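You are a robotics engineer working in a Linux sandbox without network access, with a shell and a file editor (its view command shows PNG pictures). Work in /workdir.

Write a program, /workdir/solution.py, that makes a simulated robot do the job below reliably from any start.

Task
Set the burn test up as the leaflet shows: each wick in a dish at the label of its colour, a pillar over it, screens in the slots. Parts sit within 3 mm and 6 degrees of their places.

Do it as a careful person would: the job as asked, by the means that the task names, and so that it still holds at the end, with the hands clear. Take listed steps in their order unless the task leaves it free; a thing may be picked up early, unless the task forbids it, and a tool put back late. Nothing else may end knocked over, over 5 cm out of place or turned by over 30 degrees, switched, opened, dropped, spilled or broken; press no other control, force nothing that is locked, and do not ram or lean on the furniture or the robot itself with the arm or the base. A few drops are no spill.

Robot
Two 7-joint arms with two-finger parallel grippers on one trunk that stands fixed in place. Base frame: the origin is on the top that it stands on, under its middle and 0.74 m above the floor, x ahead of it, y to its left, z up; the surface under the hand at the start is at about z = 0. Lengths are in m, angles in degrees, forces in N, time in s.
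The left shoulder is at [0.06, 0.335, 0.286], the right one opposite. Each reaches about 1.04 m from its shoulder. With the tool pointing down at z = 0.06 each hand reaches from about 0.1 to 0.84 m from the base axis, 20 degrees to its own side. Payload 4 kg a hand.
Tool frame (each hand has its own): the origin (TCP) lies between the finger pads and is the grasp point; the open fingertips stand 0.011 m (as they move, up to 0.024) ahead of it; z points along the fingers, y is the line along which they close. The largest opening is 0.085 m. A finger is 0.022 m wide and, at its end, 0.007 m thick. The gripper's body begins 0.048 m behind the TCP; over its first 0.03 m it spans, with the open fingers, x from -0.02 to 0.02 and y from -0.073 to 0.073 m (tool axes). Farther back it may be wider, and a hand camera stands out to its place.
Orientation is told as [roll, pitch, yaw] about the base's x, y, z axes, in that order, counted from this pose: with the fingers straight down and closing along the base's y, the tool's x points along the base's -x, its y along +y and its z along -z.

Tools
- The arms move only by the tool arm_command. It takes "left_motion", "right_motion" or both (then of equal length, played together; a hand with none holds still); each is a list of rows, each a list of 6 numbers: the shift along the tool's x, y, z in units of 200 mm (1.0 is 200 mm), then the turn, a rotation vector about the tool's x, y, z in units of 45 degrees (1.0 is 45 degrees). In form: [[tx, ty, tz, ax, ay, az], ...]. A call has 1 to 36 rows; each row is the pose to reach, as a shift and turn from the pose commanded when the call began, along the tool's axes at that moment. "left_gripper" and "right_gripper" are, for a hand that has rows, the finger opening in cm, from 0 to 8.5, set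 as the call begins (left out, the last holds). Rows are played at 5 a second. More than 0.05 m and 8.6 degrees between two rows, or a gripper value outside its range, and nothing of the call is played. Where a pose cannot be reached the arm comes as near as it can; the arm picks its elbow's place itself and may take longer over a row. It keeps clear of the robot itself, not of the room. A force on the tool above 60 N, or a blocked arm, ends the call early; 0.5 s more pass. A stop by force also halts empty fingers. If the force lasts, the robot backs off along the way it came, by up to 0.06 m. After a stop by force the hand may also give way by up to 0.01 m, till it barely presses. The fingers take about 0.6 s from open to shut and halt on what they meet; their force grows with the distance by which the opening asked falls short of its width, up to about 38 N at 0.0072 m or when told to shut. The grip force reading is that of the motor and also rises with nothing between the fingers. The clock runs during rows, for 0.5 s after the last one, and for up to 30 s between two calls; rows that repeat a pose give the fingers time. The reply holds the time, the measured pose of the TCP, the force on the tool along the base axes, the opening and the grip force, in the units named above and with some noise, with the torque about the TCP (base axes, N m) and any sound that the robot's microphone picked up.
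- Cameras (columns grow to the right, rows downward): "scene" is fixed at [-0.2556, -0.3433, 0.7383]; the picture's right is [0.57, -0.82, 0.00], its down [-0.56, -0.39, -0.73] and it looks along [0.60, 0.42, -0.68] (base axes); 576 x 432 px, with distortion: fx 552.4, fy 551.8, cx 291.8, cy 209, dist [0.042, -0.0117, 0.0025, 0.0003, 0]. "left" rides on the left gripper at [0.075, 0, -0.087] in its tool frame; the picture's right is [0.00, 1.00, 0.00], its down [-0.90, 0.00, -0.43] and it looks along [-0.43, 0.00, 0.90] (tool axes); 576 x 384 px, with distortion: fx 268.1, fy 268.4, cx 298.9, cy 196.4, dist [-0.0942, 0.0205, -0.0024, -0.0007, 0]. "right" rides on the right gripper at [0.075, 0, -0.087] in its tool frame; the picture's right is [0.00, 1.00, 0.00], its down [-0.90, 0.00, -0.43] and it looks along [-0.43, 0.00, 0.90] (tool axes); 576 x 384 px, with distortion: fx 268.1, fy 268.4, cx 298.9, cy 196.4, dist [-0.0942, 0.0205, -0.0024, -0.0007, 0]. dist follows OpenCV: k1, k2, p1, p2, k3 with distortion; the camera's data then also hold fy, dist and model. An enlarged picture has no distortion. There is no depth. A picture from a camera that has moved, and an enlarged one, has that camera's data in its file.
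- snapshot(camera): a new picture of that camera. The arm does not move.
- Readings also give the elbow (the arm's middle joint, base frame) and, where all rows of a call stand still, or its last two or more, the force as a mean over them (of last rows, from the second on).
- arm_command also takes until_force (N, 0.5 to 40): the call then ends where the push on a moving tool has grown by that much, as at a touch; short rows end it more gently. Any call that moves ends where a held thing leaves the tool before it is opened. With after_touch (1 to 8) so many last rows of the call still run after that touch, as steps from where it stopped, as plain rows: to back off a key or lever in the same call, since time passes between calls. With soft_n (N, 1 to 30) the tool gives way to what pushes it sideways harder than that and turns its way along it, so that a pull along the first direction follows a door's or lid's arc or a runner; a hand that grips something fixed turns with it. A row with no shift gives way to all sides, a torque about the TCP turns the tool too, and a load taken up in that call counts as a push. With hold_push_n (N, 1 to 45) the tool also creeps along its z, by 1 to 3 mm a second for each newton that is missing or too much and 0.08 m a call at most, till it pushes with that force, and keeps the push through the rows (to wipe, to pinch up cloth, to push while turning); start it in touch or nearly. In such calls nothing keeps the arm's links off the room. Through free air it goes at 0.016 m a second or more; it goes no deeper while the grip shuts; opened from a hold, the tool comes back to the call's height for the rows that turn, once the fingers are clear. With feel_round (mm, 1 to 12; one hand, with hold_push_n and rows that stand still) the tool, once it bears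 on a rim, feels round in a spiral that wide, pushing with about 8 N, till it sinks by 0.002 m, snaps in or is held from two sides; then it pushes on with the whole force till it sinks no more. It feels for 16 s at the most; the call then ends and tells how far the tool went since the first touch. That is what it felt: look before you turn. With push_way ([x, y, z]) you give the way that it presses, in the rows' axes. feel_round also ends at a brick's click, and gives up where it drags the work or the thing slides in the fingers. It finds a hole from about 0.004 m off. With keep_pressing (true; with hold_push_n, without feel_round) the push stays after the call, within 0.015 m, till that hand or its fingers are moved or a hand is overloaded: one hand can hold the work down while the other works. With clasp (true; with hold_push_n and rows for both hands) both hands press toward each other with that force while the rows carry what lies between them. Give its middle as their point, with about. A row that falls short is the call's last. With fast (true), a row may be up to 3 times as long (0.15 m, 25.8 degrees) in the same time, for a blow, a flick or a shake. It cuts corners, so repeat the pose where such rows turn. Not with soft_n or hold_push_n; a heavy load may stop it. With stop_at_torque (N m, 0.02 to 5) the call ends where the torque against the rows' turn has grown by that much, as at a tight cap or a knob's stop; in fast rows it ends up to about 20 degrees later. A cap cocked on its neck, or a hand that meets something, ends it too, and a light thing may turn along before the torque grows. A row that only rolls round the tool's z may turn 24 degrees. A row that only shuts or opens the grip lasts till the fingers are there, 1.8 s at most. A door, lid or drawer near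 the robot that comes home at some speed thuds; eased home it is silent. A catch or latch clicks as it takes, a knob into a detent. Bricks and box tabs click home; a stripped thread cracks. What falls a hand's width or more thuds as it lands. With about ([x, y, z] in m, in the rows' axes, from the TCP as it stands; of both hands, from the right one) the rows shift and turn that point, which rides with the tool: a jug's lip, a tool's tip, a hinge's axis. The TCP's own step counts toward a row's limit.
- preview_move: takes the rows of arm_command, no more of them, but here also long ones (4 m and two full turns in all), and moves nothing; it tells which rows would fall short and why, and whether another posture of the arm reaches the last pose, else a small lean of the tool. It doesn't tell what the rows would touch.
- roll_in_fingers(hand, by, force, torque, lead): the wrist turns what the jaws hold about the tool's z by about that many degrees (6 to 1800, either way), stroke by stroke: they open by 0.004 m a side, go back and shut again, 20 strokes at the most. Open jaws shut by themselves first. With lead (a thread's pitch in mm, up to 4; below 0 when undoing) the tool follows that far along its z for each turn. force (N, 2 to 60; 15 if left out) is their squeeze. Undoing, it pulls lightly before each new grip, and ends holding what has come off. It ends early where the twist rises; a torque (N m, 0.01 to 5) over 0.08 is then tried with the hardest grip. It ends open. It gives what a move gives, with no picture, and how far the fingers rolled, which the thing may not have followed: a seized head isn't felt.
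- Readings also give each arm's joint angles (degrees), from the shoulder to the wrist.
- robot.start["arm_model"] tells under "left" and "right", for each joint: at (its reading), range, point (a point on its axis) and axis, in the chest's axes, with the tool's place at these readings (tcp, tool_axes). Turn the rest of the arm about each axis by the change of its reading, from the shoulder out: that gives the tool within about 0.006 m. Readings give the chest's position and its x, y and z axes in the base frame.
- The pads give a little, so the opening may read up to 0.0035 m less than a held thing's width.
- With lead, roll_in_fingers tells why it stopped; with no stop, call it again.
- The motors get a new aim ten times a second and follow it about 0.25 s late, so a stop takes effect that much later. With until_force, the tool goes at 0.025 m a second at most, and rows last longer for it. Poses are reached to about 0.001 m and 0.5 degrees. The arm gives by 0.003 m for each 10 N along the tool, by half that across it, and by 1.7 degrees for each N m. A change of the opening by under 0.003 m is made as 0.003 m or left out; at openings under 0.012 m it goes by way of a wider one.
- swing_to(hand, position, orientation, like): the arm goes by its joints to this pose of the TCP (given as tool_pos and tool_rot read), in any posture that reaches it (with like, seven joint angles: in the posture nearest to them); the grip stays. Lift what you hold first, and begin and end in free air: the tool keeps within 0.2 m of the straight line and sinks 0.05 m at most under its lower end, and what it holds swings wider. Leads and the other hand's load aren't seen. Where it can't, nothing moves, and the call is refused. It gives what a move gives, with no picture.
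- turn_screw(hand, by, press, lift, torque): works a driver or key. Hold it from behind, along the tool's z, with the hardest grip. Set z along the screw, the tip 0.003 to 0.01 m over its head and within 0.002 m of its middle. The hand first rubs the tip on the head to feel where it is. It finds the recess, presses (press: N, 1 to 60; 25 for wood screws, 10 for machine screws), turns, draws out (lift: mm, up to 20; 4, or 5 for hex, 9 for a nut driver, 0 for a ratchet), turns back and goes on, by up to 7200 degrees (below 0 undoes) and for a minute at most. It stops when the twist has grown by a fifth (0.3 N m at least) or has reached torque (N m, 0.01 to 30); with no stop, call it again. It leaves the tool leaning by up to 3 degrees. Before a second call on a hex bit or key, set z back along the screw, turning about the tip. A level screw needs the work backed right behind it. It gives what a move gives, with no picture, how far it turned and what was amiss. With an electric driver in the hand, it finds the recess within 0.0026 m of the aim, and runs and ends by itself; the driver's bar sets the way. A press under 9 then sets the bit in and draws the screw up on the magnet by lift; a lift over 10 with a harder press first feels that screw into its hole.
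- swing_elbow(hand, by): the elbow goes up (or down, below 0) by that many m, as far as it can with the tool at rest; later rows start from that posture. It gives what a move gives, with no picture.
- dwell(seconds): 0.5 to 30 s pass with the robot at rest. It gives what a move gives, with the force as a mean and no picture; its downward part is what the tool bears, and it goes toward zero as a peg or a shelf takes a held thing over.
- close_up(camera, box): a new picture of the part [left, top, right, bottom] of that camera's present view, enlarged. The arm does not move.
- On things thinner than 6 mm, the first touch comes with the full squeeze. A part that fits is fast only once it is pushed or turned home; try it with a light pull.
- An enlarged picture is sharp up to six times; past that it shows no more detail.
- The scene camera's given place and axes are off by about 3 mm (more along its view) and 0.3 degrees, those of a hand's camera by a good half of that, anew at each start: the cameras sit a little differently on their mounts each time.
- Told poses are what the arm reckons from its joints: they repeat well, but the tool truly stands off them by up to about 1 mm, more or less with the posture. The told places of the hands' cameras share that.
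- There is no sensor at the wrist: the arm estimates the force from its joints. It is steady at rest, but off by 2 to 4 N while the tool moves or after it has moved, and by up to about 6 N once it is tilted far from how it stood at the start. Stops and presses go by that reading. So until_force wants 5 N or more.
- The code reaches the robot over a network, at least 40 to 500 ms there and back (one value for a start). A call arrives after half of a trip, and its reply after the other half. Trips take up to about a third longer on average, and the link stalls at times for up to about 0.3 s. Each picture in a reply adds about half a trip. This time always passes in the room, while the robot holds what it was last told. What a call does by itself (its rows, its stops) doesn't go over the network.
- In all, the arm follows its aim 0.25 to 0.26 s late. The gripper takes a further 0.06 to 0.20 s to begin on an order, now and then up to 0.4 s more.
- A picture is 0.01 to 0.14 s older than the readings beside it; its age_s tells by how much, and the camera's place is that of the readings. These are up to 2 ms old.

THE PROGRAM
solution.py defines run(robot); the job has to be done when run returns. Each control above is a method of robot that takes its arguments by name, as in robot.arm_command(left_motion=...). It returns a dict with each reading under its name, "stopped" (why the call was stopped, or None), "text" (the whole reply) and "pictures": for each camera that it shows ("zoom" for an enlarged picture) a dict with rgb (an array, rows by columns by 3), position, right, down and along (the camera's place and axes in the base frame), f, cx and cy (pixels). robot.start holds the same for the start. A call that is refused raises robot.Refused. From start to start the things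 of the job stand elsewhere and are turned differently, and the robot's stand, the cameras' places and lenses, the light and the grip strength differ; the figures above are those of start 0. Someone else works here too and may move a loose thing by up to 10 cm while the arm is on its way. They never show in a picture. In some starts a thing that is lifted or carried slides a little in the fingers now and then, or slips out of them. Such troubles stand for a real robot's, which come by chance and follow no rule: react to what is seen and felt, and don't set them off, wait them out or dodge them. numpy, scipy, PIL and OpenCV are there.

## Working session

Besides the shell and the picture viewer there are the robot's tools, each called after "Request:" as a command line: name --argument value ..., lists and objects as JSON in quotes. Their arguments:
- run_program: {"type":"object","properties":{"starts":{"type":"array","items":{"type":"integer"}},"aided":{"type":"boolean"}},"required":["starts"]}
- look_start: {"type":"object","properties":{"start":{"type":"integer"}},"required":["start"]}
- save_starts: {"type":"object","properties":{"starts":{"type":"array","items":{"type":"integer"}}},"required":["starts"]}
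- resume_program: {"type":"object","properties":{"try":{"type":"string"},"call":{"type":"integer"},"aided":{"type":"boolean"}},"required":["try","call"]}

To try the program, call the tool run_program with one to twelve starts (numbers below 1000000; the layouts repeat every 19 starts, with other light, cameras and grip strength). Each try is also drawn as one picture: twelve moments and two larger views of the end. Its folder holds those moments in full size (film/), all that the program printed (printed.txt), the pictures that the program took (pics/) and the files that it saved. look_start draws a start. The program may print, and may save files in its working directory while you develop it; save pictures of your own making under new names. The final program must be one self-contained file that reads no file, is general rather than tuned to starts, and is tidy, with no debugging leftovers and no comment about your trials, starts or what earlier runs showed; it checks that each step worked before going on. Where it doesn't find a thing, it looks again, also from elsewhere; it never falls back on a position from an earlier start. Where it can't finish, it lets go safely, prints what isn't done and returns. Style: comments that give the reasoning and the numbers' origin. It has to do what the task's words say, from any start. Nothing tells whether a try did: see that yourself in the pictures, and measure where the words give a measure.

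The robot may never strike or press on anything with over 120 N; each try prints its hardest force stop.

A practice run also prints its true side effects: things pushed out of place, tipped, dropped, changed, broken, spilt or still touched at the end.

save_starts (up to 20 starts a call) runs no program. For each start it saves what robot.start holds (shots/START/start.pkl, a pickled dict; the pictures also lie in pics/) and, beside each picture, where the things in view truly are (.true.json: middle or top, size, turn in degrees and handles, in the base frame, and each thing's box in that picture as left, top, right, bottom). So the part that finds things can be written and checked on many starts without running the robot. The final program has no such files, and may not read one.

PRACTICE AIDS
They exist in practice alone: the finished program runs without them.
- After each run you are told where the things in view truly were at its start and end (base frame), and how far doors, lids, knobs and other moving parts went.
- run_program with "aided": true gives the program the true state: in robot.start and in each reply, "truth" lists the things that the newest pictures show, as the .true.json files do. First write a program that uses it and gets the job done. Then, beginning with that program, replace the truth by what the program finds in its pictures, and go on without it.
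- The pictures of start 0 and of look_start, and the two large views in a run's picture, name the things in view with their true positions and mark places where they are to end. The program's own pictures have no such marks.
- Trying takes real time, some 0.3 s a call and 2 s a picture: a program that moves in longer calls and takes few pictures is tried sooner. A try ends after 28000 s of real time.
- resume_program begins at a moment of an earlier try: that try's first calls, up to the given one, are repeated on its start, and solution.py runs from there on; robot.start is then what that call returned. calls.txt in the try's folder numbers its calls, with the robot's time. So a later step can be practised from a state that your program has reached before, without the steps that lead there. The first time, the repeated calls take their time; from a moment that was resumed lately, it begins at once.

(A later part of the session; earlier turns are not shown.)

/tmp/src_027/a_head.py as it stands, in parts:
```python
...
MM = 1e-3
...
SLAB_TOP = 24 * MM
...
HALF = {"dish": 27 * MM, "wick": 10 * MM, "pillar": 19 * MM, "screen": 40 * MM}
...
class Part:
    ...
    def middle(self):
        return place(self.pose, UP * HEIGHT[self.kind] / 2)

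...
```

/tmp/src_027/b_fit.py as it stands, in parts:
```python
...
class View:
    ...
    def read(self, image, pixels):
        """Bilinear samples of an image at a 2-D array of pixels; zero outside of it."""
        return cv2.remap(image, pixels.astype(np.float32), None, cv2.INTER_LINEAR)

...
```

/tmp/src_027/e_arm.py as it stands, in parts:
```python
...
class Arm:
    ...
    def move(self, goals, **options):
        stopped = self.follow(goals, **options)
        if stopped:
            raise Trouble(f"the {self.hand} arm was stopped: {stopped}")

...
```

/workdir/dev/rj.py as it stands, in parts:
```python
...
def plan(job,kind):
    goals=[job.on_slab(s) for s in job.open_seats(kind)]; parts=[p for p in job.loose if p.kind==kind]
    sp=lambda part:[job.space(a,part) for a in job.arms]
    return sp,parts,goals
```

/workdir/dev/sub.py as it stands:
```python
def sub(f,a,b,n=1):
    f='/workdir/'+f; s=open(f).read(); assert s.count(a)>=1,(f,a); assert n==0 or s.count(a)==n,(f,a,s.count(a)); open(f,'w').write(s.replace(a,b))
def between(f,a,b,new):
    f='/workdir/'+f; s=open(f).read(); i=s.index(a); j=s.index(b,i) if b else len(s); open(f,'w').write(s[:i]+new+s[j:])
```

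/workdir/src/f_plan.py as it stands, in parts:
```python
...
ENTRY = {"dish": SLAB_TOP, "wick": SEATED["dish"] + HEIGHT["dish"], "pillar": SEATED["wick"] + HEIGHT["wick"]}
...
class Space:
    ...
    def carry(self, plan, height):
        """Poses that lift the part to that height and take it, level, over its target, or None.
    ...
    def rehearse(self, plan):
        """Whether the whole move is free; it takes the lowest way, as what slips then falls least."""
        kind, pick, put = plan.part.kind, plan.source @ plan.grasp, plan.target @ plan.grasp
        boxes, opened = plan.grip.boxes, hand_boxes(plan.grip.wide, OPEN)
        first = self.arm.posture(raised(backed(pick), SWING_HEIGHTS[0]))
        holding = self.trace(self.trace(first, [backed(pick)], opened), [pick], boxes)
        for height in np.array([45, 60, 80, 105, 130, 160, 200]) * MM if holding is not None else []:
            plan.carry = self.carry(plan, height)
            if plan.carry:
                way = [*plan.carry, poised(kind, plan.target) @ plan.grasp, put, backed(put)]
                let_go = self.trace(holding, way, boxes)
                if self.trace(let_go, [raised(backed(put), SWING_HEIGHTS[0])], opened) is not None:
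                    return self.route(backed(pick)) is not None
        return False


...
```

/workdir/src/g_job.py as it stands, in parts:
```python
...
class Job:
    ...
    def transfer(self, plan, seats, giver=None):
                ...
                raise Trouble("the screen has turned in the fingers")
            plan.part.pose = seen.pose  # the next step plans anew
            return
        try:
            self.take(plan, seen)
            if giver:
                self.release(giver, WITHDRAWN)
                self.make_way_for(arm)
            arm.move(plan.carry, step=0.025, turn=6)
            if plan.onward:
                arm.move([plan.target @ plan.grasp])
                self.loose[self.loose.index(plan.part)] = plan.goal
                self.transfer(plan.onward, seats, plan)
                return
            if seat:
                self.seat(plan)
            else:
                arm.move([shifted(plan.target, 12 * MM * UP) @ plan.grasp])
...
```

```bash
cd /workdir; cat > /tmp/e.py <<'E'
exec(open('/workdir/dev/sub.py').read())
sub('src/f_plan.py','''        for height in np.array([45, 60, 80, 105, 130, 160, 200]) * MM if holding is not None else []:
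''','''        heights = np.array([45, 60, 80, 105, 130, 160, 200]) * MM
        if kind == "pillar" and plan.part.middle[2] > SLAB_TOP + HALF[kind]:  # it may hide a wick
            heights = heights[heights > ENTRY[kind]]
        for height in heights if holding is not None else []:
''')
E
python3 /tmp/e.py; dev/mk.sh; grep -v "swing#\|slab v" runs/028_start75/log.txt | awk '$1>640' | cut -c1-170 | grep -v "INSPECT" | head -150 | awk '/PLAN/ || /TOUCH/ || /fit v/ || /lower/ || /gap (2|3|37|38)\./'
```

```text
 659.0   fit v104 pillar 0.89 moved [-1.  -0.6 -0.4] 1.9deg 
 665.3    mv#304 l [ 166.8 -218.7   33.8] e [ 0.5 -0.2  0. ] 0.1deg F [ 0.3 -2.4  0. ] gap 38.1 q [ 92  46   3 100  45  26  46] 
 677.4    mv#306 l [211.2 434.  114.6] e [ 0.3 -0.1  0.4] 0.3deg F [ 0.7 -2.  -0.3] gap 38.1 q [ -9  26  35 130 -13  55  56] 
 678.6    mv#307 l [210.2 434.2  47. ] e [-0.4 -0.  -0.3] 0.3deg F [ 0.9 -3.1 -0.5] gap 38.1 q [-14  37  28 132 -21  42  63] 
 681.3    mv#308 l [210.4 434.2  33.8] e [-0.2 -0.   0.3] 0.2deg F [ 0.5 -1.1  2.4] gap 38.1 q [-15  39  28 133 -24  40  65] 
 681.3   lower -> -1.4
 686.2   fit v105 pillar 0.83 moved [ 0.2 -8.  -0.9] 0.9deg 
 686.2 PLAN pillar left lean 40 tilt 90 cost 4.2 [200.2 422.   19. ] -> [242.4 114.6  48. ] 
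 700.1   fit v106 pillar 0.90 moved [ 0.  -0.3 -0.6] 0.5deg 
 706.4    mv#319 l [217.5 425.1  31.7] e [ 0.  -0.4 -0.2] 0.2deg F [ 0.5 -1.8  0.9] gap 38.1 q [   4   60   38  113  -19   68 -126] 
 721.9    mv#321 l [251.4 105.1 148.6] e [0.5 0.5 0.1] 0.1deg F [-0.4 -3.1  0.3] gap 38.1 q [ 32  44 -28  94  12  87 -16] 
 721.9   fit v107 pillar 0.81 moved [-0.2  0.4  0.9] 0.7deg  HELD
 723.4    mv#323 l [250.5 104.6 134.5] e [-0.6 -0.1 -0.3] 0.2deg F [-1.4 -2.6  0.2] gap 38.1 q [ 32  45 -28  95  13  84 -16] 
 723.4   fit v108 pillar 0.85 moved [ 0.1 -0.1  0. ] 0.0deg  HELD
 724.6    mv#325 l [250.7 104.5 134.9] e [-0.3 -0.5 -0. ] 0.1deg F [-1.3 -2.3  0.2] gap 38.1 q [ 32  45 -28  95  13  84 -16] 
 732.8    mv#326 l [251.1 105.1  65. ] e [0.1 0.1 2.1] 0.4deg F [-0.7 -3.4  2.1] gap 38.1 q [ 34  52 -26  96  16  76 -17] TOUCH
 732.8   lower -> 0.2
 756.4   fit v110 pillar 0.74 moved [-0.4  1.   0.6] 0.2deg  CHECK n3
 756.4 PLAN pillar left lean 0 tilt 0 cost 0.3 [ 255.8 -119.6   35. ] -> [185.5  32.4  48. ] 
 761.1   fit v115 pillar 0.91 moved [-0.9  0.5 -0.2] 0.1deg 
 767.4    mv#345 l [ 255.  -119.    57.9] e [0.  0.1 0.4] 0.2deg F [-0.4 -0.9  0.8] gap 37.6 q [66 42 -1 96  1 42 -7] 
 770.5    mv#346 l [185.5  32.7 154.1] e [0.  0.3 0.4] 0.2deg F [ 0.6 -1.4  0.1] gap 37.6 q [ 63  15  -4 122   2  43  -4] 
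 770.5   fit v116 pillar 0.90 moved [ 0.3 -0.8 -0.6] 0.0deg  HELD
 771.9    mv#348 l [185.1  34.  141.5] e [-0.2  0.5  0.2] 0.4deg F [ 0.  -2.6  0.7] gap 37.6 q [ 63  16  -4 123   2  41  -4] 
 771.9   fit v117 pillar 0.86 moved [-0.1  0.  -0.1] 0.0deg  HELD
 773.1    mv#350 l [185.1  33.5 141.4] e [-0.   0.2 -0. ] 0.3deg F [ 0.3 -1.4  0.8] gap 37.6 q [ 63  16  -5 123   2  41  -4] 
 780.9    mv#351 l [185.6  33.5  70.8] e [0.5 0.2 1.4] 0.3deg F [ 0.  -1.3  3.4] gap 37.6 q [ 64  26  -4 128   4  26  -6] 
 780.9   lower -> -0.6
 803.9   fit v119 pillar 0.72 moved [0.2 0.5 0.3] 0.2deg  CHECK n3
 803.9 PLAN pillar left lean 10 tilt 0 cost 0.5 [ 291.6 -183.3   35. ] -> [299.3 196.9  48. ] 
 809.5   fit v124 pillar 0.90 moved [-0.6  0.7 -0.5] 0.2deg 
 815.6    mv#370 l [ 289.7 -184.    59.1] e [0.1 0.1 0.3] 0.2deg F [-1.2 -0.7  3.5] gap 37.6 q [70 52 -1 74 11 59 58] 
 823.0    mv#371 l [300.8 195.6 155.2] e [-0.2 -0.1 -0.1] 0.2deg F [-1.6 -2.  -0.1] gap 37.6 q [ 48  16  23 122  -6  53  13] 
 823.0   fit v125 pillar 0.88 moved [-0.  -0.   0.1] 0.1deg  HELD
 824.5    mv#373 l [300.5 196.5 142. ] e [-0.3  0.1 -0.6] 0.2deg F [ 0.3 -3.2  1.2] gap 37.6 q [ 49  18  25 123  -8  50  15] 
 824.5   fit v126 pillar 0.90 moved [-0.  -0.1 -0. ] 0.0deg  HELD
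 825.7    mv#375 l [300.5 196.5 142.4] e [-0.1  0.1 -0.3] 0.3deg F [ 0.4 -3.1  1.1] gap 37.6 q [ 49  18  25 123  -8  50  15] 
 833.5    mv#376 l [300.6 196.7  71.7] e [0.  0.3 0.7] 0.3deg F [ 0.2 -1.6  6.8] gap 37.6 q [ 45  28  20 128 -13  37  20] 
 833.5   lower -> -1.0
 857.2   fit v128 pillar 0.74 moved [-0.3  0.8  0.4] 0.1deg  CHECK n3
 857.2 PLAN screen right lean 0 tilt 2 cost 0.5 [ 446.7 -156.4   55.7] -> [210.6  75.8  56.5] 
 867.0   fit v133 screen 0.82 moved [-0.1 -0.9 -0.2] 0.5deg 
 873.3    mv#396 r [ 445.4 -157.4   96.7] e [-0.2  0.  -0.3] 0.2deg F [-0.5 -0.4  1.7] gap 2.7 q [ 24  31   0 110   1  38  68] 
 879.4    mv#397 r [210.6  75.5 148.8] e [-0.  -0.3 -0.2] 0.3deg F [ 1.1  1.1 -1.6] gap 2.7 q [ 57  28 -18 102  10  51  66] 
 879.4   fit v134 screen 0.88 moved [ 0.4 -0.1 -0.2] 0.2deg  HELD
 881.5    mv#399 r [198.6  84.8 124.2] e [0.5 0.4 0.1] 0.3deg F [1.2 0.8 0.3] gap 2.7 q [ 71  34 -11  99  21  55  51] 
 881.5   fit v135 screen 0.89 moved [ 0.1  0.  -0. ] 0.1deg  HELD
 882.7    mv#401 r [198.4  84.7 124.4] e [0.1 0.3 0.2] 0.4deg F [1.4 1.  0.1] gap 2.7 q [ 71  34 -11 100  21  55  51] 
 885.0    mv#402 r [198.3  84.2 113. ] e [-0.  -0.2 -0. ] 0.2deg F [-0.1  1.1 -1.2] gap 2.7 q [ 72  34 -11 100  21  53  50] 
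 885.0   lower -> -2.2
 888.8    mv#403 r [210.   76.2 106.7] e [ 0.7 -0.6 -0.2] 0.4deg F [ 1.5 -0.2  0.7] gap 2.7 q [ 59  32 -16 105  13  44  64] 
 891.1    mv#404 r [210.3  76.4  97.5] e [ 1.  -0.4  1.3] 0.4deg F [ 3.2 -2.1  3.2] gap 2.7 q [ 59  33 -16 106  13  42  63] 
 891.1   lower -> -0.4
 911.0   fit v137 screen 0.54 moved [-0.1  0.4 -1.2] 0.5deg  CHECK n3
 911.0 PLAN screen right lean 10 tilt 2 cost 0.5 [ 378.6 -159.6   55.4] -> [267.6 158.   56.5] 
 922.8   fit v142 screen 0.78 moved [-0.3 -0.5  0.2] 0.6deg 
 929.1    mv#423 r [ 380.2 -157.8   98.4] e [ 0.3  0.  -0.3] 0.4deg F [ 1.7 -1.4  1.6] gap 2.7 q [ 33  30  -1 113  11  45  50] 
 934.2    mv#424 r [265.6 159.5 135.3] e [-0.1  0.2 -0.3] 0.2deg F [-0.2  0.1 -0.6] gap 2.7 q [ 64  42 -15  80  22  64  59] 
 934.2   fit v143 screen 0.91 moved [ 0.6 -0.  -0.3] 0.4deg  HELD
 935.9    mv#426 r [252.8 167.7 125.5] e [-0.5 -0.5  0.2] 0.2deg F [ 0.7 -0.9  0.4] gap 2.7 q [ 75  47 -10  75  28  72  51] 
 935.9   fit v144 screen 0.89 moved [ 0.1 -0.1  0.1] 0.2deg  HELD
 937.1    mv#428 r [253.  167.8 125.9] e [-0.1 -0.2  0.6] 0.2deg F [ 0.5 -1.1 -0.3] gap 2.7 q [ 74  47 -10  75  28  72  51] 
 939.4    mv#429 r [253.1 168.  113.3] e [-0.   0.  -0.3] 0.2deg F [ 1.8  0.9 -0.2] gap 2.7 q [ 74  48 -10  76  28  70  50] 
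 939.4   lower -> -3.0
 943.3    mv#430 r [265.6 159.7 108.7] e [ 1.3 -0.6  0.2] 0.6deg F [ 1.4 -0.1 -0.4] gap 2.7 q [ 64  44 -15  81  23  61  58] 
 945.5    mv#431 r [265.7 159.4  99.1] e [ 1.4 -0.9  1.9] 0.5deg F [ 4.1 -2.8  3.4] gap 2.7 q [ 64  45 -15  82  23  60  57] 
 945.5   lower -> -0.4
 965.3   fit v146 screen 0.52 moved [-0.6 -0.1 -0.7] 0.4deg  CHECK n3
 986.0   fit v152 pillar 0.84 moved [-0.2  0.9 -0.1] 0.1deg  CHECK n3
 986.0   fit v153 pillar 0.71 moved [-0.5  1.  -0.3] 0.0deg  CHECK n3
 986.0   fit v154 pillar 0.74 moved [-0.   0.4 -0.2] 0.3deg  CHECK n3
 986.0   fit v155 screen 0.55 moved [-0.2 -0.3 -0.6] 0.9deg  CHECK n3
 986.0   fit v156 screen 0.63 moved [-0.2  0.1 -1.3] 0.8deg  CHECK n3
```

```bash
cd /workdir; cat > /tmp/e.py <<'E'
exec(open('/workdir/dev/sub.py').read())
sub('src/g_job.py','''            arm.move(plan.carry, step=0.025, turn=6)
''','''            # The arm follows late and would cut the corner, so it waits two rows at the top of the lift.
            arm.move(plan.carry[:1] * 2 + plan.carry, step=0.025, turn=6)
''')
E
python3 /tmp/e.py; dev/mk.sh; awk 'length>120' src/*.py; rm -rf /tmp/src_031; cp -r src /tmp/src_031; df -h /workdir | tail -1
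```

```text
/dev/vda        252G  6.8G   75G   9% /
```

Request:
run_program --starts '[74,76,77,80,86,88,89,90,91,92,93,94]'

```text
start 74: the program ran to its end; ended at 905 s after 427 calls; force stops 0; side effects: none; picture: runs/031_start74/film.png
truly, at the start (base frame, m): burn test slab middle [0.259, 0.163, 0.012], turned 168.0 degrees; drip dish middle [0.207, 0.434, 0.019], turned 174.0 degrees; red test wick middle [0.258, 0.488, 0.043], turned -81.0 degrees; test pillar middle [0.128, 0.001, 0.019], turned 85.0 degrees; drip dish middle [0.302, 0.405, 0.019], turned -97.0 degrees; green test wick middle [0.323, 0.456, 0.043], turned -118.0 degrees; test pillar middle [0.236, -0.097, 0.035], turned -121.0 degrees; drip dish middle [0.381, 0.377, 0.019], turned 28.0 degrees; blue test wick middle [0.406, 0.44, 0.043], turned -133.0 degrees; test pillar middle [0.265, -0.027, 0.035], turned -89.0 degrees; draught screen middle [0.331, -0.026, 0.057], turned -89.0 degrees; draught screen middle [0.396, -0.024, 0.057], turned -89.0 degrees; burn test leaflet middle [0.579, 0.184, 0.133], turned -90.0 degrees; dish board middle [0.307, 0.445, 0.005], turned -97.0 degrees; screen board middle [0.297, -0.027, 0.014], turned -89.0 degrees; green t-shirt middle [0.294, -0.293, 0.036], its own corners (two of the hem, then the upper outer ends) [[0.214, -0.29, 0.003], [0.289, -0.271, 0.002], [0.312, -0.393, 0.001], [0.234, -0.222, 0.003]], the middle of its top edge [0.387, -0.347, 0.002], 18% lying open
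truly, at the end (base frame, m): burn test slab middle [0.259, 0.163, 0.012], turned 168.0 degrees; drip dish middle [0.257, 0.155, 0.025], turned 178.0 degrees; test pillar middle [0.161, 0.176, 0.048], turned 78.0 degrees; drip dish middle [0.16, 0.176, 0.025], turned -30.0 degrees; green test wick middle [0.258, 0.156, 0.053], turned 161.0 degrees; test pillar middle [0.356, 0.135, 0.048], turned -88.0 degrees; drip dish middle [0.355, 0.135, 0.025], turned -29.0 degrees; blue test wick middle [0.16, 0.176, 0.053], turned 149.0 degrees; test pillar middle [0.258, 0.156, 0.048], turned -56.0 degrees; draught screen middle [0.305, 0.149, 0.056], turned -102.0 degrees; draught screen middle [0.21, 0.169, 0.057], turned -102.0 degrees; green t-shirt middle [0.294, -0.293, 0.036], its own corners (two of the hem, then the upper outer ends) [[0.214, -0.29, 0.003], [0.289, -0.271, 0.002], [0.312, -0.393, 0.001], [0.234, -0.222, 0.003]], the middle of its top edge [0.387, -0.347, 0.002], 18% lying open; screen board middle [0.297, -0.027, 0.014], turned -89.0 degrees; burn test leaflet middle [0.579, 0.184, 0.133], turned -90.0 degrees; dish board middle [0.307, 0.445, 0.005], turned -97.0 degrees
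195 Trouble: the fingers missed the dish
905 The burn test is set up.

start 76: the program ran to its end; ended at 864 s after 402 calls; force stops 0; side effects: none; picture: runs/031_start76/film.png
truly, at the start (base frame, m): burn test slab middle [0.328, 0.17, 0.012], turned 177.0 degrees; drip dish middle [0.231, 0.321, 0.018], turned 84.0 degrees; red test wick middle [0.258, 0.494, 0.034], turned -123.0 degrees; test pillar middle [0.167, -0.122, 0.026], turned 101.0 degrees; drip dish middle [0.358, 0.323, 0.019], turned -77.0 degrees; green test wick middle [0.283, 0.426, 0.043], turned 118.0 degrees; test pillar middle [0.179, -0.195, 0.019], turned 84.0 degrees; drip dish middle [0.458, 0.316, 0.019], turned 89.0 degrees; blue test wick middle [0.378, 0.495, 0.008], turned 17.0 degrees; test pillar middle [0.318, -0.145, 0.035], turned -90.0 degrees; draught screen middle [0.384, -0.145, 0.057], turned -90.0 degrees; draught screen middle [0.449, -0.145, 0.057], turned -90.0 degrees; burn test leaflet middle [0.62, 0.099, 0.133], turned -92.0 degrees; screen board middle [0.35, -0.145, 0.014], turned -90.0 degrees; dish board middle [0.349, 0.362, 0.005], turned -77.0 degrees; green t-shirt middle [0.344, -0.393, 0.036], its own corners (two of the hem, then the upper outer ends) [[0.264, -0.39, 0.003], [0.34, -0.371, 0.002], [0.362, -0.493, 0.001], [0.285, -0.322, 0.003]], the middle of its top edge [0.438, -0.446, 0.002], 18% lying open
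truly, at the end (base frame, m): burn test slab middle [0.328, 0.17, 0.012], turned 177.0 degrees; drip dish middle [0.227, 0.167, 0.025], turned 156.0 degrees; test pillar middle [0.427, 0.156, 0.048], turned 158.0 degrees; drip dish middle [0.327, 0.162, 0.025], turned -80.0 degrees; green test wick middle [0.327, 0.162, 0.053], turned 55.0 degrees; test pillar middle [0.327, 0.162, 0.048], turned -35.0 degrees; drip dish middle [0.427, 0.157, 0.025], turned 71.0 degrees; blue test wick middle [0.227, 0.167, 0.053], turned -44.0 degrees; test pillar middle [0.227, 0.168, 0.048], turned -49.0 degrees; draught screen middle [0.277, 0.169, 0.057], turned -93.0 degrees; draught screen middle [0.38, 0.164, 0.056], turned -93.0 degrees; green t-shirt middle [0.344, -0.393, 0.036], its own corners (two of the hem, then the upper outer ends) [[0.264, -0.39, 0.003], [0.34, -0.371, 0.002], [0.362, -0.493, 0.001], [0.285, -0.322, 0.003]], the middle of its top edge [0.438, -0.446, 0.002], 18% lying open; dish board middle [0.349, 0.362, 0.005], turned -77.0 degrees; burn test leaflet middle [0.62, 0.099, 0.133], turned -92.0 degrees; screen board middle [0.349, -0.145, 0.014], turned -90.0 degrees
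328 A blue wick is askew.
864 The burn test is set up.

start 77: the program ran to its end; ended at 1161 s after 487 calls; force stops 0; side effects: none; picture: runs/031_start77/film.png
truly, at the start (base frame, m): burn test slab middle [0.327, 0.213, 0.012], turned -4.0 degrees; drip dish middle [0.213, 0.436, 0.018], turned -26.0 degrees; red test wick middle [0.242, 0.553, 0.043], turned 35.0 degrees; test pillar middle [0.106, -0.014, 0.026], turned 132.0 degrees; drip dish middle [0.352, 0.46, 0.019], turned -166.0 degrees; green test wick middle [0.289, 0.51, 0.043], turned -72.0 degrees; test pillar middle [0.182, -0.108, 0.019], turned -92.0 degrees; drip dish middle [0.42, 0.408, 0.019], turned -99.0 degrees; blue test wick middle [0.508, 0.455, 0.005], turned -71.0 degrees; test pillar middle [0.317, -0.045, 0.035], turned -91.0 degrees; draught screen middle [0.382, -0.046, 0.057], turned -91.0 degrees; draught screen middle [0.447, -0.047, 0.057], turned -91.0 degrees; dish board middle [0.342, 0.461, 0.005], turned -99.0 degrees; screen board middle [0.349, -0.046, 0.014], turned -91.0 degrees; burn test leaflet middle [0.617, 0.109, 0.133], turned -91.0 degrees; green t-shirt middle [0.344, -0.293, 0.036], its own corners (two of the hem, then the upper outer ends) [[0.264, -0.29, 0.003], [0.339, -0.271, 0.002], [0.362, -0.393, 0.001], [0.284, -0.222, 0.003]], the middle of its top edge [0.437, -0.347, 0.002], 18% lying open
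truly, at the end (base frame, m): burn test slab middle [0.327, 0.214, 0.012], turned -4.0 degrees; drip dish middle [0.228, 0.228, 0.025], turned -18.0 degrees; test pillar middle [0.329, 0.221, 0.048], turned 128.0 degrees; drip dish middle [0.327, 0.221, 0.025], turned 146.0 degrees; green test wick middle [0.328, 0.221, 0.053], turned -130.0 degrees; test pillar middle [0.229, 0.227, 0.048], turned 166.0 degrees; drip dish middle [0.428, 0.215, 0.025], turned -133.0 degrees; blue test wick middle [0.429, 0.214, 0.053], turned -59.0 degrees; test pillar middle [0.429, 0.214, 0.048], turned -77.0 degrees; draught screen middle [0.28, 0.221, 0.056], turned -94.0 degrees; draught screen middle [0.375, 0.215, 0.056], turned -94.0 degrees; green t-shirt middle [0.344, -0.293, 0.036], its own corners (two of the hem, then the upper outer ends) [[0.264, -0.29, 0.003], [0.339, -0.271, 0.002], [0.362, -0.393, 0.001], [0.284, -0.222, 0.003]], the middle of its top edge [0.437, -0.347, 0.002], 18% lying open; burn test leaflet middle [0.617, 0.109, 0.133], turned -91.0 degrees; dish board middle [0.342, 0.461, 0.005], turned -99.0 degrees; screen board middle [0.346, -0.046, 0.014], turned -90.0 degrees
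209 Trouble: the left arm was stopped: stopped in row 10 (left hand): the held thing left the tool; the commanded pose is now the measured one
672 A green wick is askew.
1161 The burn test is set up.

start 80: the program ran to its end; ended at 845 s after 413 calls; force stops 0; side effects: none; picture: runs/031_start80/film.png
truly, at the start (base frame, m): burn test slab middle [0.247, 0.166, 0.012], turned -161.0 degrees; drip dish middle [0.125, 0.419, 0.017], turned -170.0 degrees; test pillar middle [0.071, -0.081, 0.026], turned 30.0 degrees; drip dish middle [0.213, 0.368, 0.019], turned 121.0 degrees; green test wick middle [0.196, 0.491, 0.043], turned -176.0 degrees; test pillar middle [0.16, -0.14, 0.035], turned -90.0 degrees; drip dish middle [0.359, 0.32, 0.017], turned -136.0 degrees; blue test wick middle [0.364, 0.542, 0.005], turned 28.0 degrees; test pillar middle [0.218, -0.095, 0.035], turned -90.0 degrees; draught screen middle [0.284, -0.095, 0.057], turned -90.0 degrees; draught screen middle [0.349, -0.095, 0.057], turned -90.0 degrees; burn test leaflet middle [0.522, 0.17, 0.133], turned -89.0 degrees; screen board middle [0.25, -0.095, 0.014], turned -90.0 degrees; green t-shirt middle [0.244, -0.343, 0.036], its own corners (two of the hem, then the upper outer ends) [[0.164, -0.34, 0.003], [0.24, -0.321, 0.002], [0.262, -0.443, 0.001], [0.185, -0.272, 0.003]], the middle of its top edge [0.338, -0.396, 0.002], 18% lying open; dish board middle [0.253, 0.412, 0.005], turned -91.0 degrees
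truly, at the end (base frame, m): burn test slab middle [0.247, 0.166, 0.012], turned -161.0 degrees; drip dish middle [0.25, 0.159, 0.025], turned 46.0 degrees; test pillar middle [0.251, 0.158, 0.048], turned 79.0 degrees; drip dish middle [0.345, 0.191, 0.025], turned 155.0 degrees; green test wick middle [0.251, 0.158, 0.053], turned 100.0 degrees; test pillar middle [0.346, 0.191, 0.048], turned -41.0 degrees; drip dish middle [0.155, 0.127, 0.025], turned -158.0 degrees; blue test wick middle [0.156, 0.127, 0.053], turned 5.0 degrees; test pillar middle [0.156, 0.127, 0.048], turned -26.0 degrees; draught screen middle [0.298, 0.18, 0.056], turned -71.0 degrees; draught screen middle [0.203, 0.147, 0.057], turned -71.0 degrees; green t-shirt middle [0.244, -0.343, 0.036], its own corners (two of the hem, then the upper outer ends) [[0.164, -0.34, 0.003], [0.24, -0.321, 0.002], [0.262, -0.443, 0.001], [0.185, -0.272, 0.003]], the middle of its top edge [0.338, -0.396, 0.002], 18% lying open; burn test leaflet middle [0.522, 0.17, 0.133], turned -89.0 degrees; dish board middle [0.253, 0.412, 0.005], turned -91.0 degrees; screen board middle [0.249, -0.095, 0.014], turned -90.0 degrees
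412 Trouble: the left arm was stopped: stopped in row 22 (left hand): the held thing left the tool; the commanded pose is now the measured one
845 The burn test is set up.

start 86: the program ran to its end; ended at 950 s after 413 calls; force stops 0; side effects: none; picture: runs/031_start86/film.png
truly, at the start (base frame, m): burn test slab middle [0.266, 0.184, 0.012], turned 20.0 degrees; drip dish middle [0.156, 0.375, 0.019], turned 134.0 degrees; test pillar middle [0.073, -0.099, 0.026], turned 62.0 degrees; drip dish middle [0.266, 0.418, 0.019], turned -7.0 degrees; test pillar middle [0.16, -0.14, 0.035], turned -90.0 degrees; drip dish middle [0.374, 0.405, 0.019], turned -121.0 degrees; blue test wick middle [0.36, 0.55, 0.005], turned 2.0 degrees; test pillar middle [0.218, -0.095, 0.035], turned -90.0 degrees; draught screen middle [0.284, -0.095, 0.057], turned -90.0 degrees; draught screen middle [0.349, -0.095, 0.057], turned -90.0 degrees; burn test leaflet middle [0.533, 0.131, 0.133], turned -90.0 degrees; green t-shirt middle [0.244, -0.343, 0.036], its own corners (two of the hem, then the upper outer ends) [[0.164, -0.34, 0.003], [0.24, -0.321, 0.002], [0.262, -0.443, 0.001], [0.185, -0.272, 0.003]], the middle of its top edge [0.338, -0.396, 0.002], 18% lying open; screen board middle [0.25, -0.095, 0.014], turned -90.0 degrees; dish board middle [0.27, 0.431, 0.005], turned -96.0 degrees
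truly, at the end (base frame, m): burn test slab middle [0.266, 0.184, 0.012], turned 20.0 degrees; drip dish middle [0.17, 0.157, 0.025], turned -175.0 degrees; test pillar middle [0.264, 0.191, 0.048], turned 112.0 degrees; drip dish middle [0.264, 0.191, 0.025], turned -63.0 degrees; green test wick middle [0.264, 0.191, 0.053], turned -179.0 degrees; test pillar middle [0.358, 0.225, 0.048], turned -39.0 degrees; drip dish middle [0.357, 0.226, 0.025], turned -161.0 degrees; blue test wick middle [0.357, 0.226, 0.053], turned 30.0 degrees; test pillar middle [0.17, 0.157, 0.048], turned -24.0 degrees; draught screen middle [0.314, 0.206, 0.056], turned -70.0 degrees; draught screen middle [0.217, 0.17, 0.057], turned -70.0 degrees; green t-shirt middle [0.244, -0.343, 0.036], its own corners (two of the hem, then the upper outer ends) [[0.164, -0.34, 0.003], [0.24, -0.321, 0.002], [0.262, -0.443, 0.001], [0.185, -0.272, 0.003]], the middle of its top edge [0.338, -0.396, 0.002], 18% lying open; burn test leaflet middle [0.533, 0.131, 0.133], turned -90.0 degrees; dish board middle [0.27, 0.431, 0.005], turned -96.0 degrees; screen board middle [0.249, -0.095, 0.014], turned -90.0 degrees
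356 A blue wick is askew.
441 A red wick is askew.
950 The burn test is set up.

start 88: the program ran to its end; ended at 814 s after 404 calls; force stops 0; side effects: none; picture: runs/031_start88/film.png
truly, at the start (base frame, m): burn test slab middle [0.313, 0.108, 0.012], turned 92.0 degrees; drip dish middle [0.214, 0.344, 0.019], turned -172.0 degrees; red test wick middle [0.262, 0.485, 0.005], turned 1.0 degrees; test pillar middle [0.089, -0.098, 0.026], turned -116.0 degrees; drip dish middle [0.338, 0.322, 0.019], turned -86.0 degrees; green test wick middle [0.333, 0.407, 0.043], turned -86.0 degrees; test pillar middle [0.26, -0.19, 0.035], turned -90.0 degrees; drip dish middle [0.416, 0.355, 0.019], turned 85.0 degrees; blue test wick middle [0.399, 0.445, 0.043], turned 89.0 degrees; test pillar middle [0.318, -0.145, 0.035], turned -90.0 degrees; draught screen middle [0.384, -0.145, 0.057], turned -90.0 degrees; draught screen middle [0.449, -0.145, 0.057], turned -90.0 degrees; burn test leaflet middle [0.615, 0.184, 0.133], turned -87.0 degrees; green t-shirt middle [0.344, -0.393, 0.036], its own corners (two of the hem, then the upper outer ends) [[0.264, -0.39, 0.003], [0.34, -0.371, 0.002], [0.362, -0.493, 0.001], [0.285, -0.322, 0.003]], the middle of its top edge [0.438, -0.446, 0.002], 18% lying open; screen board middle [0.35, -0.145, 0.014], turned -90.0 degrees; dish board middle [0.336, 0.362, 0.005], turned -86.0 degrees
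truly, at the end (base frame, m): burn test slab middle [0.313, 0.108, 0.012], turned 92.0 degrees; drip dish middle [0.306, 0.108, 0.025], turned -98.0 degrees; red test wick middle [0.31, 0.008, 0.053], turned 160.0 degrees; test pillar middle [0.31, 0.007, 0.048], turned -84.0 degrees; drip dish middle [0.302, 0.208, 0.025], turned -84.0 degrees; green test wick middle [0.306, 0.108, 0.053], turned -152.0 degrees; test pillar middle [0.307, 0.108, 0.048], turned -74.0 degrees; drip dish middle [0.309, 0.007, 0.025], turned -2.0 degrees; blue test wick middle [0.303, 0.207, 0.053], turned 42.0 degrees; test pillar middle [0.302, 0.208, 0.048], turned -58.0 degrees; draught screen middle [0.308, 0.16, 0.056], turned -178.0 degrees; draught screen middle [0.311, 0.058, 0.057], turned -178.0 degrees; green t-shirt middle [0.344, -0.393, 0.036], its own corners (two of the hem, then the upper outer ends) [[0.264, -0.39, 0.003], [0.34, -0.371, 0.002], [0.362, -0.493, 0.001], [0.285, -0.322, 0.003]], the middle of its top edge [0.438, -0.446, 0.002], 18% lying open; screen board middle [0.349, -0.145, 0.014], turned -90.0 degrees; burn test leaflet middle [0.615, 0.184, 0.133], turned -87.0 degrees; dish board middle [0.336, 0.362, 0.005], turned -86.0 degrees
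119 Trouble: the dish is not where it was
814 The burn test is set up.

start 89: the program ran to its end; ended at 1558 s after 628 calls; force stops 0; side effects: none; picture: runs/031_start89/film.png
truly, at the start (base frame, m): burn test slab middle [0.314, 0.212, 0.012], turned 174.0 degrees; drip dish middle [0.265, 0.425, 0.019], turned -90.0 degrees; test pillar middle [0.147, -0.045, 0.026], turned 60.0 degrees; drip dish middle [0.35, 0.425, 0.019], turned -90.0 degrees; green test wick middle [0.338, 0.591, 0.005], turned -5.0 degrees; test pillar middle [0.26, -0.09, 0.035], turned -90.0 degrees; drip dish middle [0.484, 0.44, 0.016], turned 152.0 degrees; blue test wick middle [0.47, 0.535, 0.043], turned -16.0 degrees; test pillar middle [0.318, -0.045, 0.035], turned -90.0 degrees; draught screen middle [0.384, -0.045, 0.057], turned -90.0 degrees; draught screen middle [0.449, -0.045, 0.057], turned -90.0 degrees; burn test leaflet middle [0.628, 0.156, 0.133], turned -91.0 degrees; screen board middle [0.35, -0.045, 0.014], turned -90.0 degrees; green t-shirt middle [0.344, -0.293, 0.036], its own corners (two of the hem, then the upper outer ends) [[0.264, -0.29, 0.003], [0.339, -0.271, 0.002], [0.362, -0.393, 0.001], [0.284, -0.222, 0.003]], the middle of its top edge [0.437, -0.347, 0.002], 18% lying open; dish board middle [0.35, 0.465, 0.005], turned -90.0 degrees
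truly, at the end (base frame, m): burn test slab middle [0.314, 0.212, 0.012], turned 174.0 degrees; drip dish middle [0.214, 0.214, 0.025], turned -36.0 degrees; test pillar middle [0.214, 0.214, 0.048], turned 85.0 degrees; drip dish middle [0.314, 0.203, 0.025], turned -126.0 degrees; green test wick middle [0.314, 0.203, 0.053], turned -108.0 degrees; test pillar middle [0.413, 0.192, 0.048], turned -52.0 degrees; drip dish middle [0.413, 0.193, 0.025], turned 127.0 degrees; blue test wick middle [0.215, 0.213, 0.053], turned -82.0 degrees; test pillar middle [0.313, 0.204, 0.048], turned -51.0 degrees; draught screen middle [0.262, 0.213, 0.056], turned -96.0 degrees; draught screen middle [0.362, 0.203, 0.057], turned -96.0 degrees; green t-shirt middle [0.344, -0.293, 0.036], its own corners (two of the hem, then the upper outer ends) [[0.264, -0.29, 0.003], [0.339, -0.271, 0.002], [0.362, -0.393, 0.001], [0.284, -0.222, 0.003]], the middle of its top edge [0.437, -0.347, 0.002], 18% lying open; burn test leaflet middle [0.628, 0.156, 0.133], turned -91.0 degrees; screen board middle [0.348, -0.045, 0.014], turned -90.0 degrees; dish board middle [0.35, 0.465, 0.005], turned -90.0 degrees
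373 Trouble: the left arm was stopped: stopped in row 5 (left hand): the held thing left the tool; the commanded pose is now the measured one
753 Trouble: there is no free way to move a wick
893 Trouble: the left arm was stopped: stopped in row 15 (left hand): the held thing left the tool; the commanded pose is now the measured one
1079 Trouble: the pillar is not where it was
1558 The burn test is set up.

start 90: the program ran to its end; ended at 762 s after 424 calls; force stops 0; side effects: none; picture: runs/031_start90/film.png
truly, at the start (base frame, m): burn test slab middle [0.316, 0.161, 0.012], turned -20.0 degrees; drip dish middle [0.254, 0.393, 0.019], turned -131.0 degrees; red test wick middle [0.281, 0.484, 0.043], turned 91.0 degrees; test pillar middle [0.186, -0.088, 0.026], turned 15.0 degrees; drip dish middle [0.337, 0.375, 0.019], turned -91.0 degrees; green test wick middle [0.372, 0.436, 0.043], turned -163.0 degrees; test pillar middle [0.183, -0.146, 0.019], turned -91.0 degrees; drip dish middle [0.473, 0.367, 0.016], turned -63.0 degrees; blue test wick middle [0.43, 0.476, 0.043], turned 98.0 degrees; test pillar middle [0.318, -0.095, 0.035], turned -90.0 degrees; draught screen middle [0.384, -0.095, 0.057], turned -90.0 degrees; draught screen middle [0.449, -0.095, 0.057], turned -90.0 degrees; screen board middle [0.35, -0.095, 0.014], turned -90.0 degrees; green t-shirt middle [0.344, -0.343, 0.036], its own corners (two of the hem, then the upper outer ends) [[0.264, -0.34, 0.003], [0.34, -0.321, 0.002], [0.362, -0.443, 0.001], [0.285, -0.272, 0.003]], the middle of its top edge [0.438, -0.396, 0.002], 18% lying open; burn test leaflet middle [0.625, 0.17, 0.133], turned -89.0 degrees; dish board middle [0.338, 0.415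, 0.005], turned -91.0 degrees
truly, at the end (base frame, m): burn test slab middle [0.316, 0.161, 0.012], turned -20.0 degrees; drip dish middle [0.225, 0.203, 0.025], turned -136.0 degrees; red test wick middle [0.226, 0.203, 0.053], turned 30.0 degrees; test pillar middle [0.414, 0.135, 0.048], turned 55.0 degrees; drip dish middle [0.319, 0.169, 0.025], turned -141.0 degrees; green test wick middle [0.32, 0.169, 0.053], turned 164.0 degrees; test pillar middle [0.225, 0.203, 0.048], turned -118.0 degrees; drip dish middle [0.413, 0.135, 0.025], turned -67.0 degrees; blue test wick middle [0.414, 0.135, 0.053], turned 34.0 degrees; test pillar middle [0.32, 0.169, 0.048], turned -94.0 degrees; draught screen middle [0.367, 0.147, 0.056], turned -110.0 degrees; draught screen middle [0.27, 0.183, 0.057], turned -110.0 degrees; green t-shirt middle [0.344, -0.343, 0.036], its own corners (two of the hem, then the upper outer ends) [[0.264, -0.34, 0.003], [0.34, -0.321, 0.002], [0.362, -0.443, 0.001], [0.285, -0.272, 0.003]], the middle of its top edge [0.438, -0.396, 0.002], 18% lying open; burn test leaflet middle [0.625, 0.17, 0.133], turned -89.0 degrees; dish board middle [0.338, 0.415, 0.005], turned -91.0 degrees; screen board middle [0.35, -0.095, 0.014], turned -90.0 degrees
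305 Trouble: the left arm was stopped: stopped in row 5 (left hand): the held thing left the tool; the commanded pose is now the measured one
762 The burn test is set up.

start 91: the program ran to its end; ended at 710 s after 361 calls; force stops 0; side effects: none; picture: runs/031_start91/film.png
truly, at the start (base frame, m): burn test slab middle [0.252, 0.214, 0.012], turned -68.0 degrees; drip dish middle [0.269, 0.435, 0.019], turned -93.0 degrees; red test wick middle [0.28, 0.497, 0.043], turned 53.0 degrees; test pillar middle [0.185, -0.055, 0.019], turned -94.0 degrees; drip dish middle [0.354, 0.431, 0.019], turned -93.0 degrees; green test wick middle [0.403, 0.6, 0.005], turned 178.0 degrees; test pillar middle [0.256, -0.126, 0.035], turned -93.0 degrees; drip dish middle [0.467, 0.45, 0.019], turned 5.0 degrees; blue test wick middle [0.464, 0.514, 0.043], turned -72.0 degrees; test pillar middle [0.316, -0.084, 0.035], turned -93.0 degrees; draught screen middle [0.381, -0.087, 0.057], turned -93.0 degrees; draught screen middle [0.446, -0.09, 0.057], turned -93.0 degrees; screen board middle [0.348, -0.086, 0.014], turned -93.0 degrees; burn test leaflet middle [0.613, 0.189, 0.133], turned -91.0 degrees; green t-shirt middle [0.344, -0.293, 0.036], its own corners (two of the hem, then the upper outer ends) [[0.264, -0.29, 0.003], [0.339, -0.271, 0.002], [0.362, -0.393, 0.001], [0.284, -0.222, 0.003]], the middle of its top edge [0.437, -0.347, 0.002], 18% lying open; dish board middle [0.356, 0.471, 0.005], turned -93.0 degrees
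truly, at the end (base frame, m): burn test slab middle [0.252, 0.214, 0.012], turned -68.0 degrees; drip dish middle [0.222, 0.31, 0.025], turned -39.0 degrees; test pillar middle [0.223, 0.309, 0.048], turned -48.0 degrees; drip dish middle [0.26, 0.217, 0.025], turned -131.0 degrees; green test wick middle [0.26, 0.217, 0.053], turned -78.0 degrees; test pillar middle [0.298, 0.124, 0.048], turned -71.0 degrees; drip dish middle [0.298, 0.124, 0.025], turned -93.0 degrees; blue test wick middle [0.298, 0.124, 0.053], turned -152.0 degrees; test pillar middle [0.259, 0.218, 0.048], turned -40.0 degrees; draught screen middle [0.237, 0.262, 0.057], turned -158.0 degrees; draught screen middle [0.275, 0.169, 0.057], turned -158.0 degrees; green t-shirt middle [0.344, -0.293, 0.036], its own corners (two of the hem, then the upper outer ends) [[0.264, -0.29, 0.003], [0.339, -0.271, 0.002], [0.362, -0.393, 0.001], [0.284, -0.222, 0.003]], the middle of its top edge [0.437, -0.347, 0.002], 18% lying open; screen board middle [0.346, -0.086, 0.014], turned -93.0 degrees; dish board middle [0.356, 0.471, 0.005], turned -93.0 degrees; burn test leaflet middle [0.613, 0.189, 0.133], turned -91.0 degrees
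710 The burn test is set up.

start 92: the program ran to its end; ended at 668 s after 355 calls; force stops 0; side effects: none; picture: runs/031_start92/film.png
truly, at the start (base frame, m): burn test slab middle [0.337, 0.202, 0.012], turned 170.0 degrees; drip dish middle [0.247, 0.323, 0.016], turned -87.0 degrees; red test wick middle [0.276, 0.43, 0.043], turned -54.0 degrees; test pillar middle [0.15, -0.062, 0.026], turned 108.0 degrees; drip dish middle [0.349, 0.354, 0.019], turned -52.0 degrees; green test wick middle [0.344, 0.486, 0.043], turned -177.0 degrees; test pillar middle [0.178, -0.167, 0.019], turned -95.0 degrees; drip dish middle [0.444, 0.397, 0.019], turned 171.0 degrees; blue test wick middle [0.468, 0.454, 0.043], turned -36.0 degrees; test pillar middle [0.316, -0.114, 0.035], turned -92.0 degrees; draught screen middle [0.382, -0.117, 0.057], turned -92.0 degrees; draught screen middle [0.447, -0.12, 0.057], turned -92.0 degrees; burn test leaflet middle [0.603, 0.195, 0.133], turned -89.0 degrees; screen board middle [0.348, -0.116, 0.014], turned -92.0 degrees; green t-shirt middle [0.344, -0.343, 0.036], its own corners (two of the hem, then the upper outer ends) [[0.264, -0.34, 0.003], [0.339, -0.321, 0.002], [0.362, -0.443, 0.001], [0.284, -0.272, 0.003]], the middle of its top edge [0.437, -0.397, 0.002], 18% lying open; dish board middle [0.35, 0.415, 0.005], turned -90.0 degrees
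truly, at the end (base frame, m): burn test slab middle [0.337, 0.202, 0.012], turned 170.0 degrees; drip dish middle [0.238, 0.212, 0.025], turned -95.0 degrees; red test wick middle [0.435, 0.179, 0.053], turned -108.0 degrees; test pillar middle [0.435, 0.179, 0.048], turned 158.0 degrees; drip dish middle [0.336, 0.195, 0.025], turned -47.0 degrees; green test wick middle [0.336, 0.195, 0.053], turned 128.0 degrees; test pillar middle [0.238, 0.212, 0.048], turned 144.0 degrees; drip dish middle [0.435, 0.178, 0.025], turned 131.0 degrees; blue test wick middle [0.238, 0.212, 0.053], turned -92.0 degrees; test pillar middle [0.336, 0.195, 0.048], turned -87.0 degrees; draught screen middle [0.387, 0.189, 0.057], turned -100.0 degrees; draught screen middle [0.285, 0.207, 0.056], turned -100.0 degrees; green t-shirt middle [0.344, -0.343, 0.036], its own corners (two of the hem, then the upper outer ends) [[0.264, -0.34, 0.003], [0.339, -0.321, 0.002], [0.362, -0.443, 0.001], [0.284, -0.272, 0.003]], the middle of its top edge [0.437, -0.397, 0.002], 18% lying open; burn test leaflet middle [0.603, 0.195, 0.133], turned -89.0 degrees; dish board middle [0.35, 0.415, 0.005], turned -90.0 degrees; screen board middle [0.348, -0.116, 0.014], turned -92.0 degrees
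668 The burn test is set up.

start 93: the program ran to its end; ended at 917 s after 471 calls; force stops 0; side effects: none; picture: runs/031_start93/film.png
truly, at the start (base frame, m): burn test slab middle [0.259, 0.163, 0.012], turned 168.0 degrees; drip dish middle [0.206, 0.434, 0.019], turned 174.0 degrees; red test wick middle [0.258, 0.488, 0.043], turned -81.0 degrees; test pillar middle [0.128, 0.001, 0.019], turned 85.0 degrees; drip dish middle [0.302, 0.406, 0.019], turned -97.0 degrees; green test wick middle [0.323, 0.456, 0.043], turned -118.0 degrees; test pillar middle [0.236, -0.097, 0.035], turned -121.0 degrees; drip dish middle [0.381, 0.377, 0.019], turned 28.0 degrees; blue test wick middle [0.406, 0.44, 0.043], turned -133.0 degrees; test pillar middle [0.265, -0.027, 0.035], turned -89.0 degrees; draught screen middle [0.331, -0.026, 0.057], turned -89.0 degrees; draught screen middle [0.396, -0.024, 0.057], turned -89.0 degrees; burn test leaflet middle [0.579, 0.184, 0.133], turned -90.0 degrees; green t-shirt middle [0.294, -0.293, 0.036], its own corners (two of the hem, then the upper outer ends) [[0.214, -0.29, 0.003], [0.289, -0.271, 0.002], [0.312, -0.393, 0.001], [0.235, -0.222, 0.003]], the middle of its top edge [0.388, -0.346, 0.002], 18% lying open; screen board middle [0.297, -0.026, 0.014], turned -89.0 degrees; dish board middle [0.306, 0.445, 0.005], turned -97.0 degrees
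truly, at the end (base frame, m): burn test slab middle [0.259, 0.163, 0.012], turned 168.0 degrees; drip dish middle [0.159, 0.176, 0.025], turned -137.0 degrees; red test wick middle [0.356, 0.134, 0.053], turned -149.0 degrees; test pillar middle [0.258, 0.156, 0.048], turned 71.0 degrees; drip dish middle [0.257, 0.155, 0.025], turned -49.0 degrees; green test wick middle [0.258, 0.155, 0.053], turned 160.0 degrees; test pillar middle [0.356, 0.134, 0.048], turned -88.0 degrees; drip dish middle [0.355, 0.135, 0.025], turned -29.0 degrees; blue test wick middle [0.16, 0.176, 0.053], turned 150.0 degrees; test pillar middle [0.159, 0.176, 0.048], turned -41.0 degrees; draught screen middle [0.306, 0.149, 0.057], turned -102.0 degrees; draught screen middle [0.207, 0.17, 0.056], turned -102.0 degrees; green t-shirt middle [0.294, -0.293, 0.036], its own corners (two of the hem, then the upper outer ends) [[0.214, -0.29, 0.003], [0.289, -0.271, 0.002], [0.312, -0.393, 0.001], [0.235, -0.222, 0.003]], the middle of its top edge [0.388, -0.346, 0.002], 18% lying open; screen board middle [0.296, -0.027, 0.014], turned -88.0 degrees; burn test leaflet middle [0.579, 0.184, 0.133], turned -90.0 degrees; dish board middle [0.306, 0.445, 0.005], turned -97.0 degrees
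517 A pillar is askew.
917 The burn test is set up.

start 94: the program ran to its end; ended at 1118 s after 519 calls; force stops 0; side effects: none; picture: runs/031_start94/film.png
truly, at the start (base frame, m): burn test slab middle [0.236, 0.119, 0.012], turned -125.0 degrees; drip dish middle [0.219, 0.33, 0.016], turned -2.0 degrees; red test wick middle [0.275, 0.392, 0.043], turned -104.0 degrees; test pillar middle [0.256, -0.12, 0.035], turned -88.0 degrees; drip dish middle [0.35, 0.325, 0.019], turned -90.0 degrees; green test wick middle [0.416, 0.419, 0.043], turned -1.0 degrees; test pillar middle [0.177, -0.222, 0.019], turned -88.0 degrees; drip dish middle [0.435, 0.325, 0.019], turned -90.0 degrees; blue test wick middle [0.514, 0.442, 0.005], turned -87.0 degrees; test pillar middle [0.291, -0.183, 0.035], turned -120.0 degrees; draught screen middle [0.381, -0.159, 0.057], turned -88.0 degrees; draught screen middle [0.446, -0.157, 0.057], turned -88.0 degrees; burn test leaflet middle [0.606, 0.155, 0.133], turned -86.0 degrees; green t-shirt middle [0.344, -0.393, 0.036], its own corners (two of the hem, then the upper outer ends) [[0.264, -0.39, 0.003], [0.339, -0.371, 0.002], [0.362, -0.493, 0.001], [0.284, -0.322, 0.003]], the middle of its top edge [0.437, -0.447, 0.002], 18% lying open; screen board middle [0.347, -0.161, 0.014], turned -88.0 degrees
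truly, at the end (base frame, m): burn test slab middle [0.236, 0.119, 0.012], turned -125.0 degrees; drip dish middle [0.243, 0.115, 0.025], turned 67.0 degrees; test pillar middle [0.186, 0.031, 0.048], turned -93.0 degrees; drip dish middle [0.299, 0.197, 0.025], turned -79.0 degrees; green test wick middle [0.243, 0.114, 0.053], turned -74.0 degrees; test pillar middle [0.3, 0.198, 0.048], turned -159.0 degrees; drip dish middle [0.186, 0.032, 0.025], turned -110.0 degrees; blue test wick middle [0.186, 0.031, 0.053], turned 44.0 degrees; test pillar middle [0.243, 0.113, 0.048], turned -35.0 degrees; draught screen middle [0.269, 0.16, 0.056], turned -35.0 degrees; draught screen middle [0.21, 0.074, 0.056], turned -35.0 degrees; yellow tea towel middle [0.332, 0.643, 0.021], its own corners [[0.427, 0.724, 0.001], [0.379, 0.636, 0.001], [0.384, 0.552, 0.001], [0.159, 0.699, 0.001]], 24% lying open; dish board middle [0.35, 0.365, 0.005], turned -90.0 degrees; burn test leaflet middle [0.606, 0.155, 0.133], turned -86.0 degrees; screen board middle [0.346, -0.161, 0.014], turned -87.0 degrees
770 Trouble: the pillar does not go in
856 A red wick is not at its place.
1118 The burn test is set up.
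```

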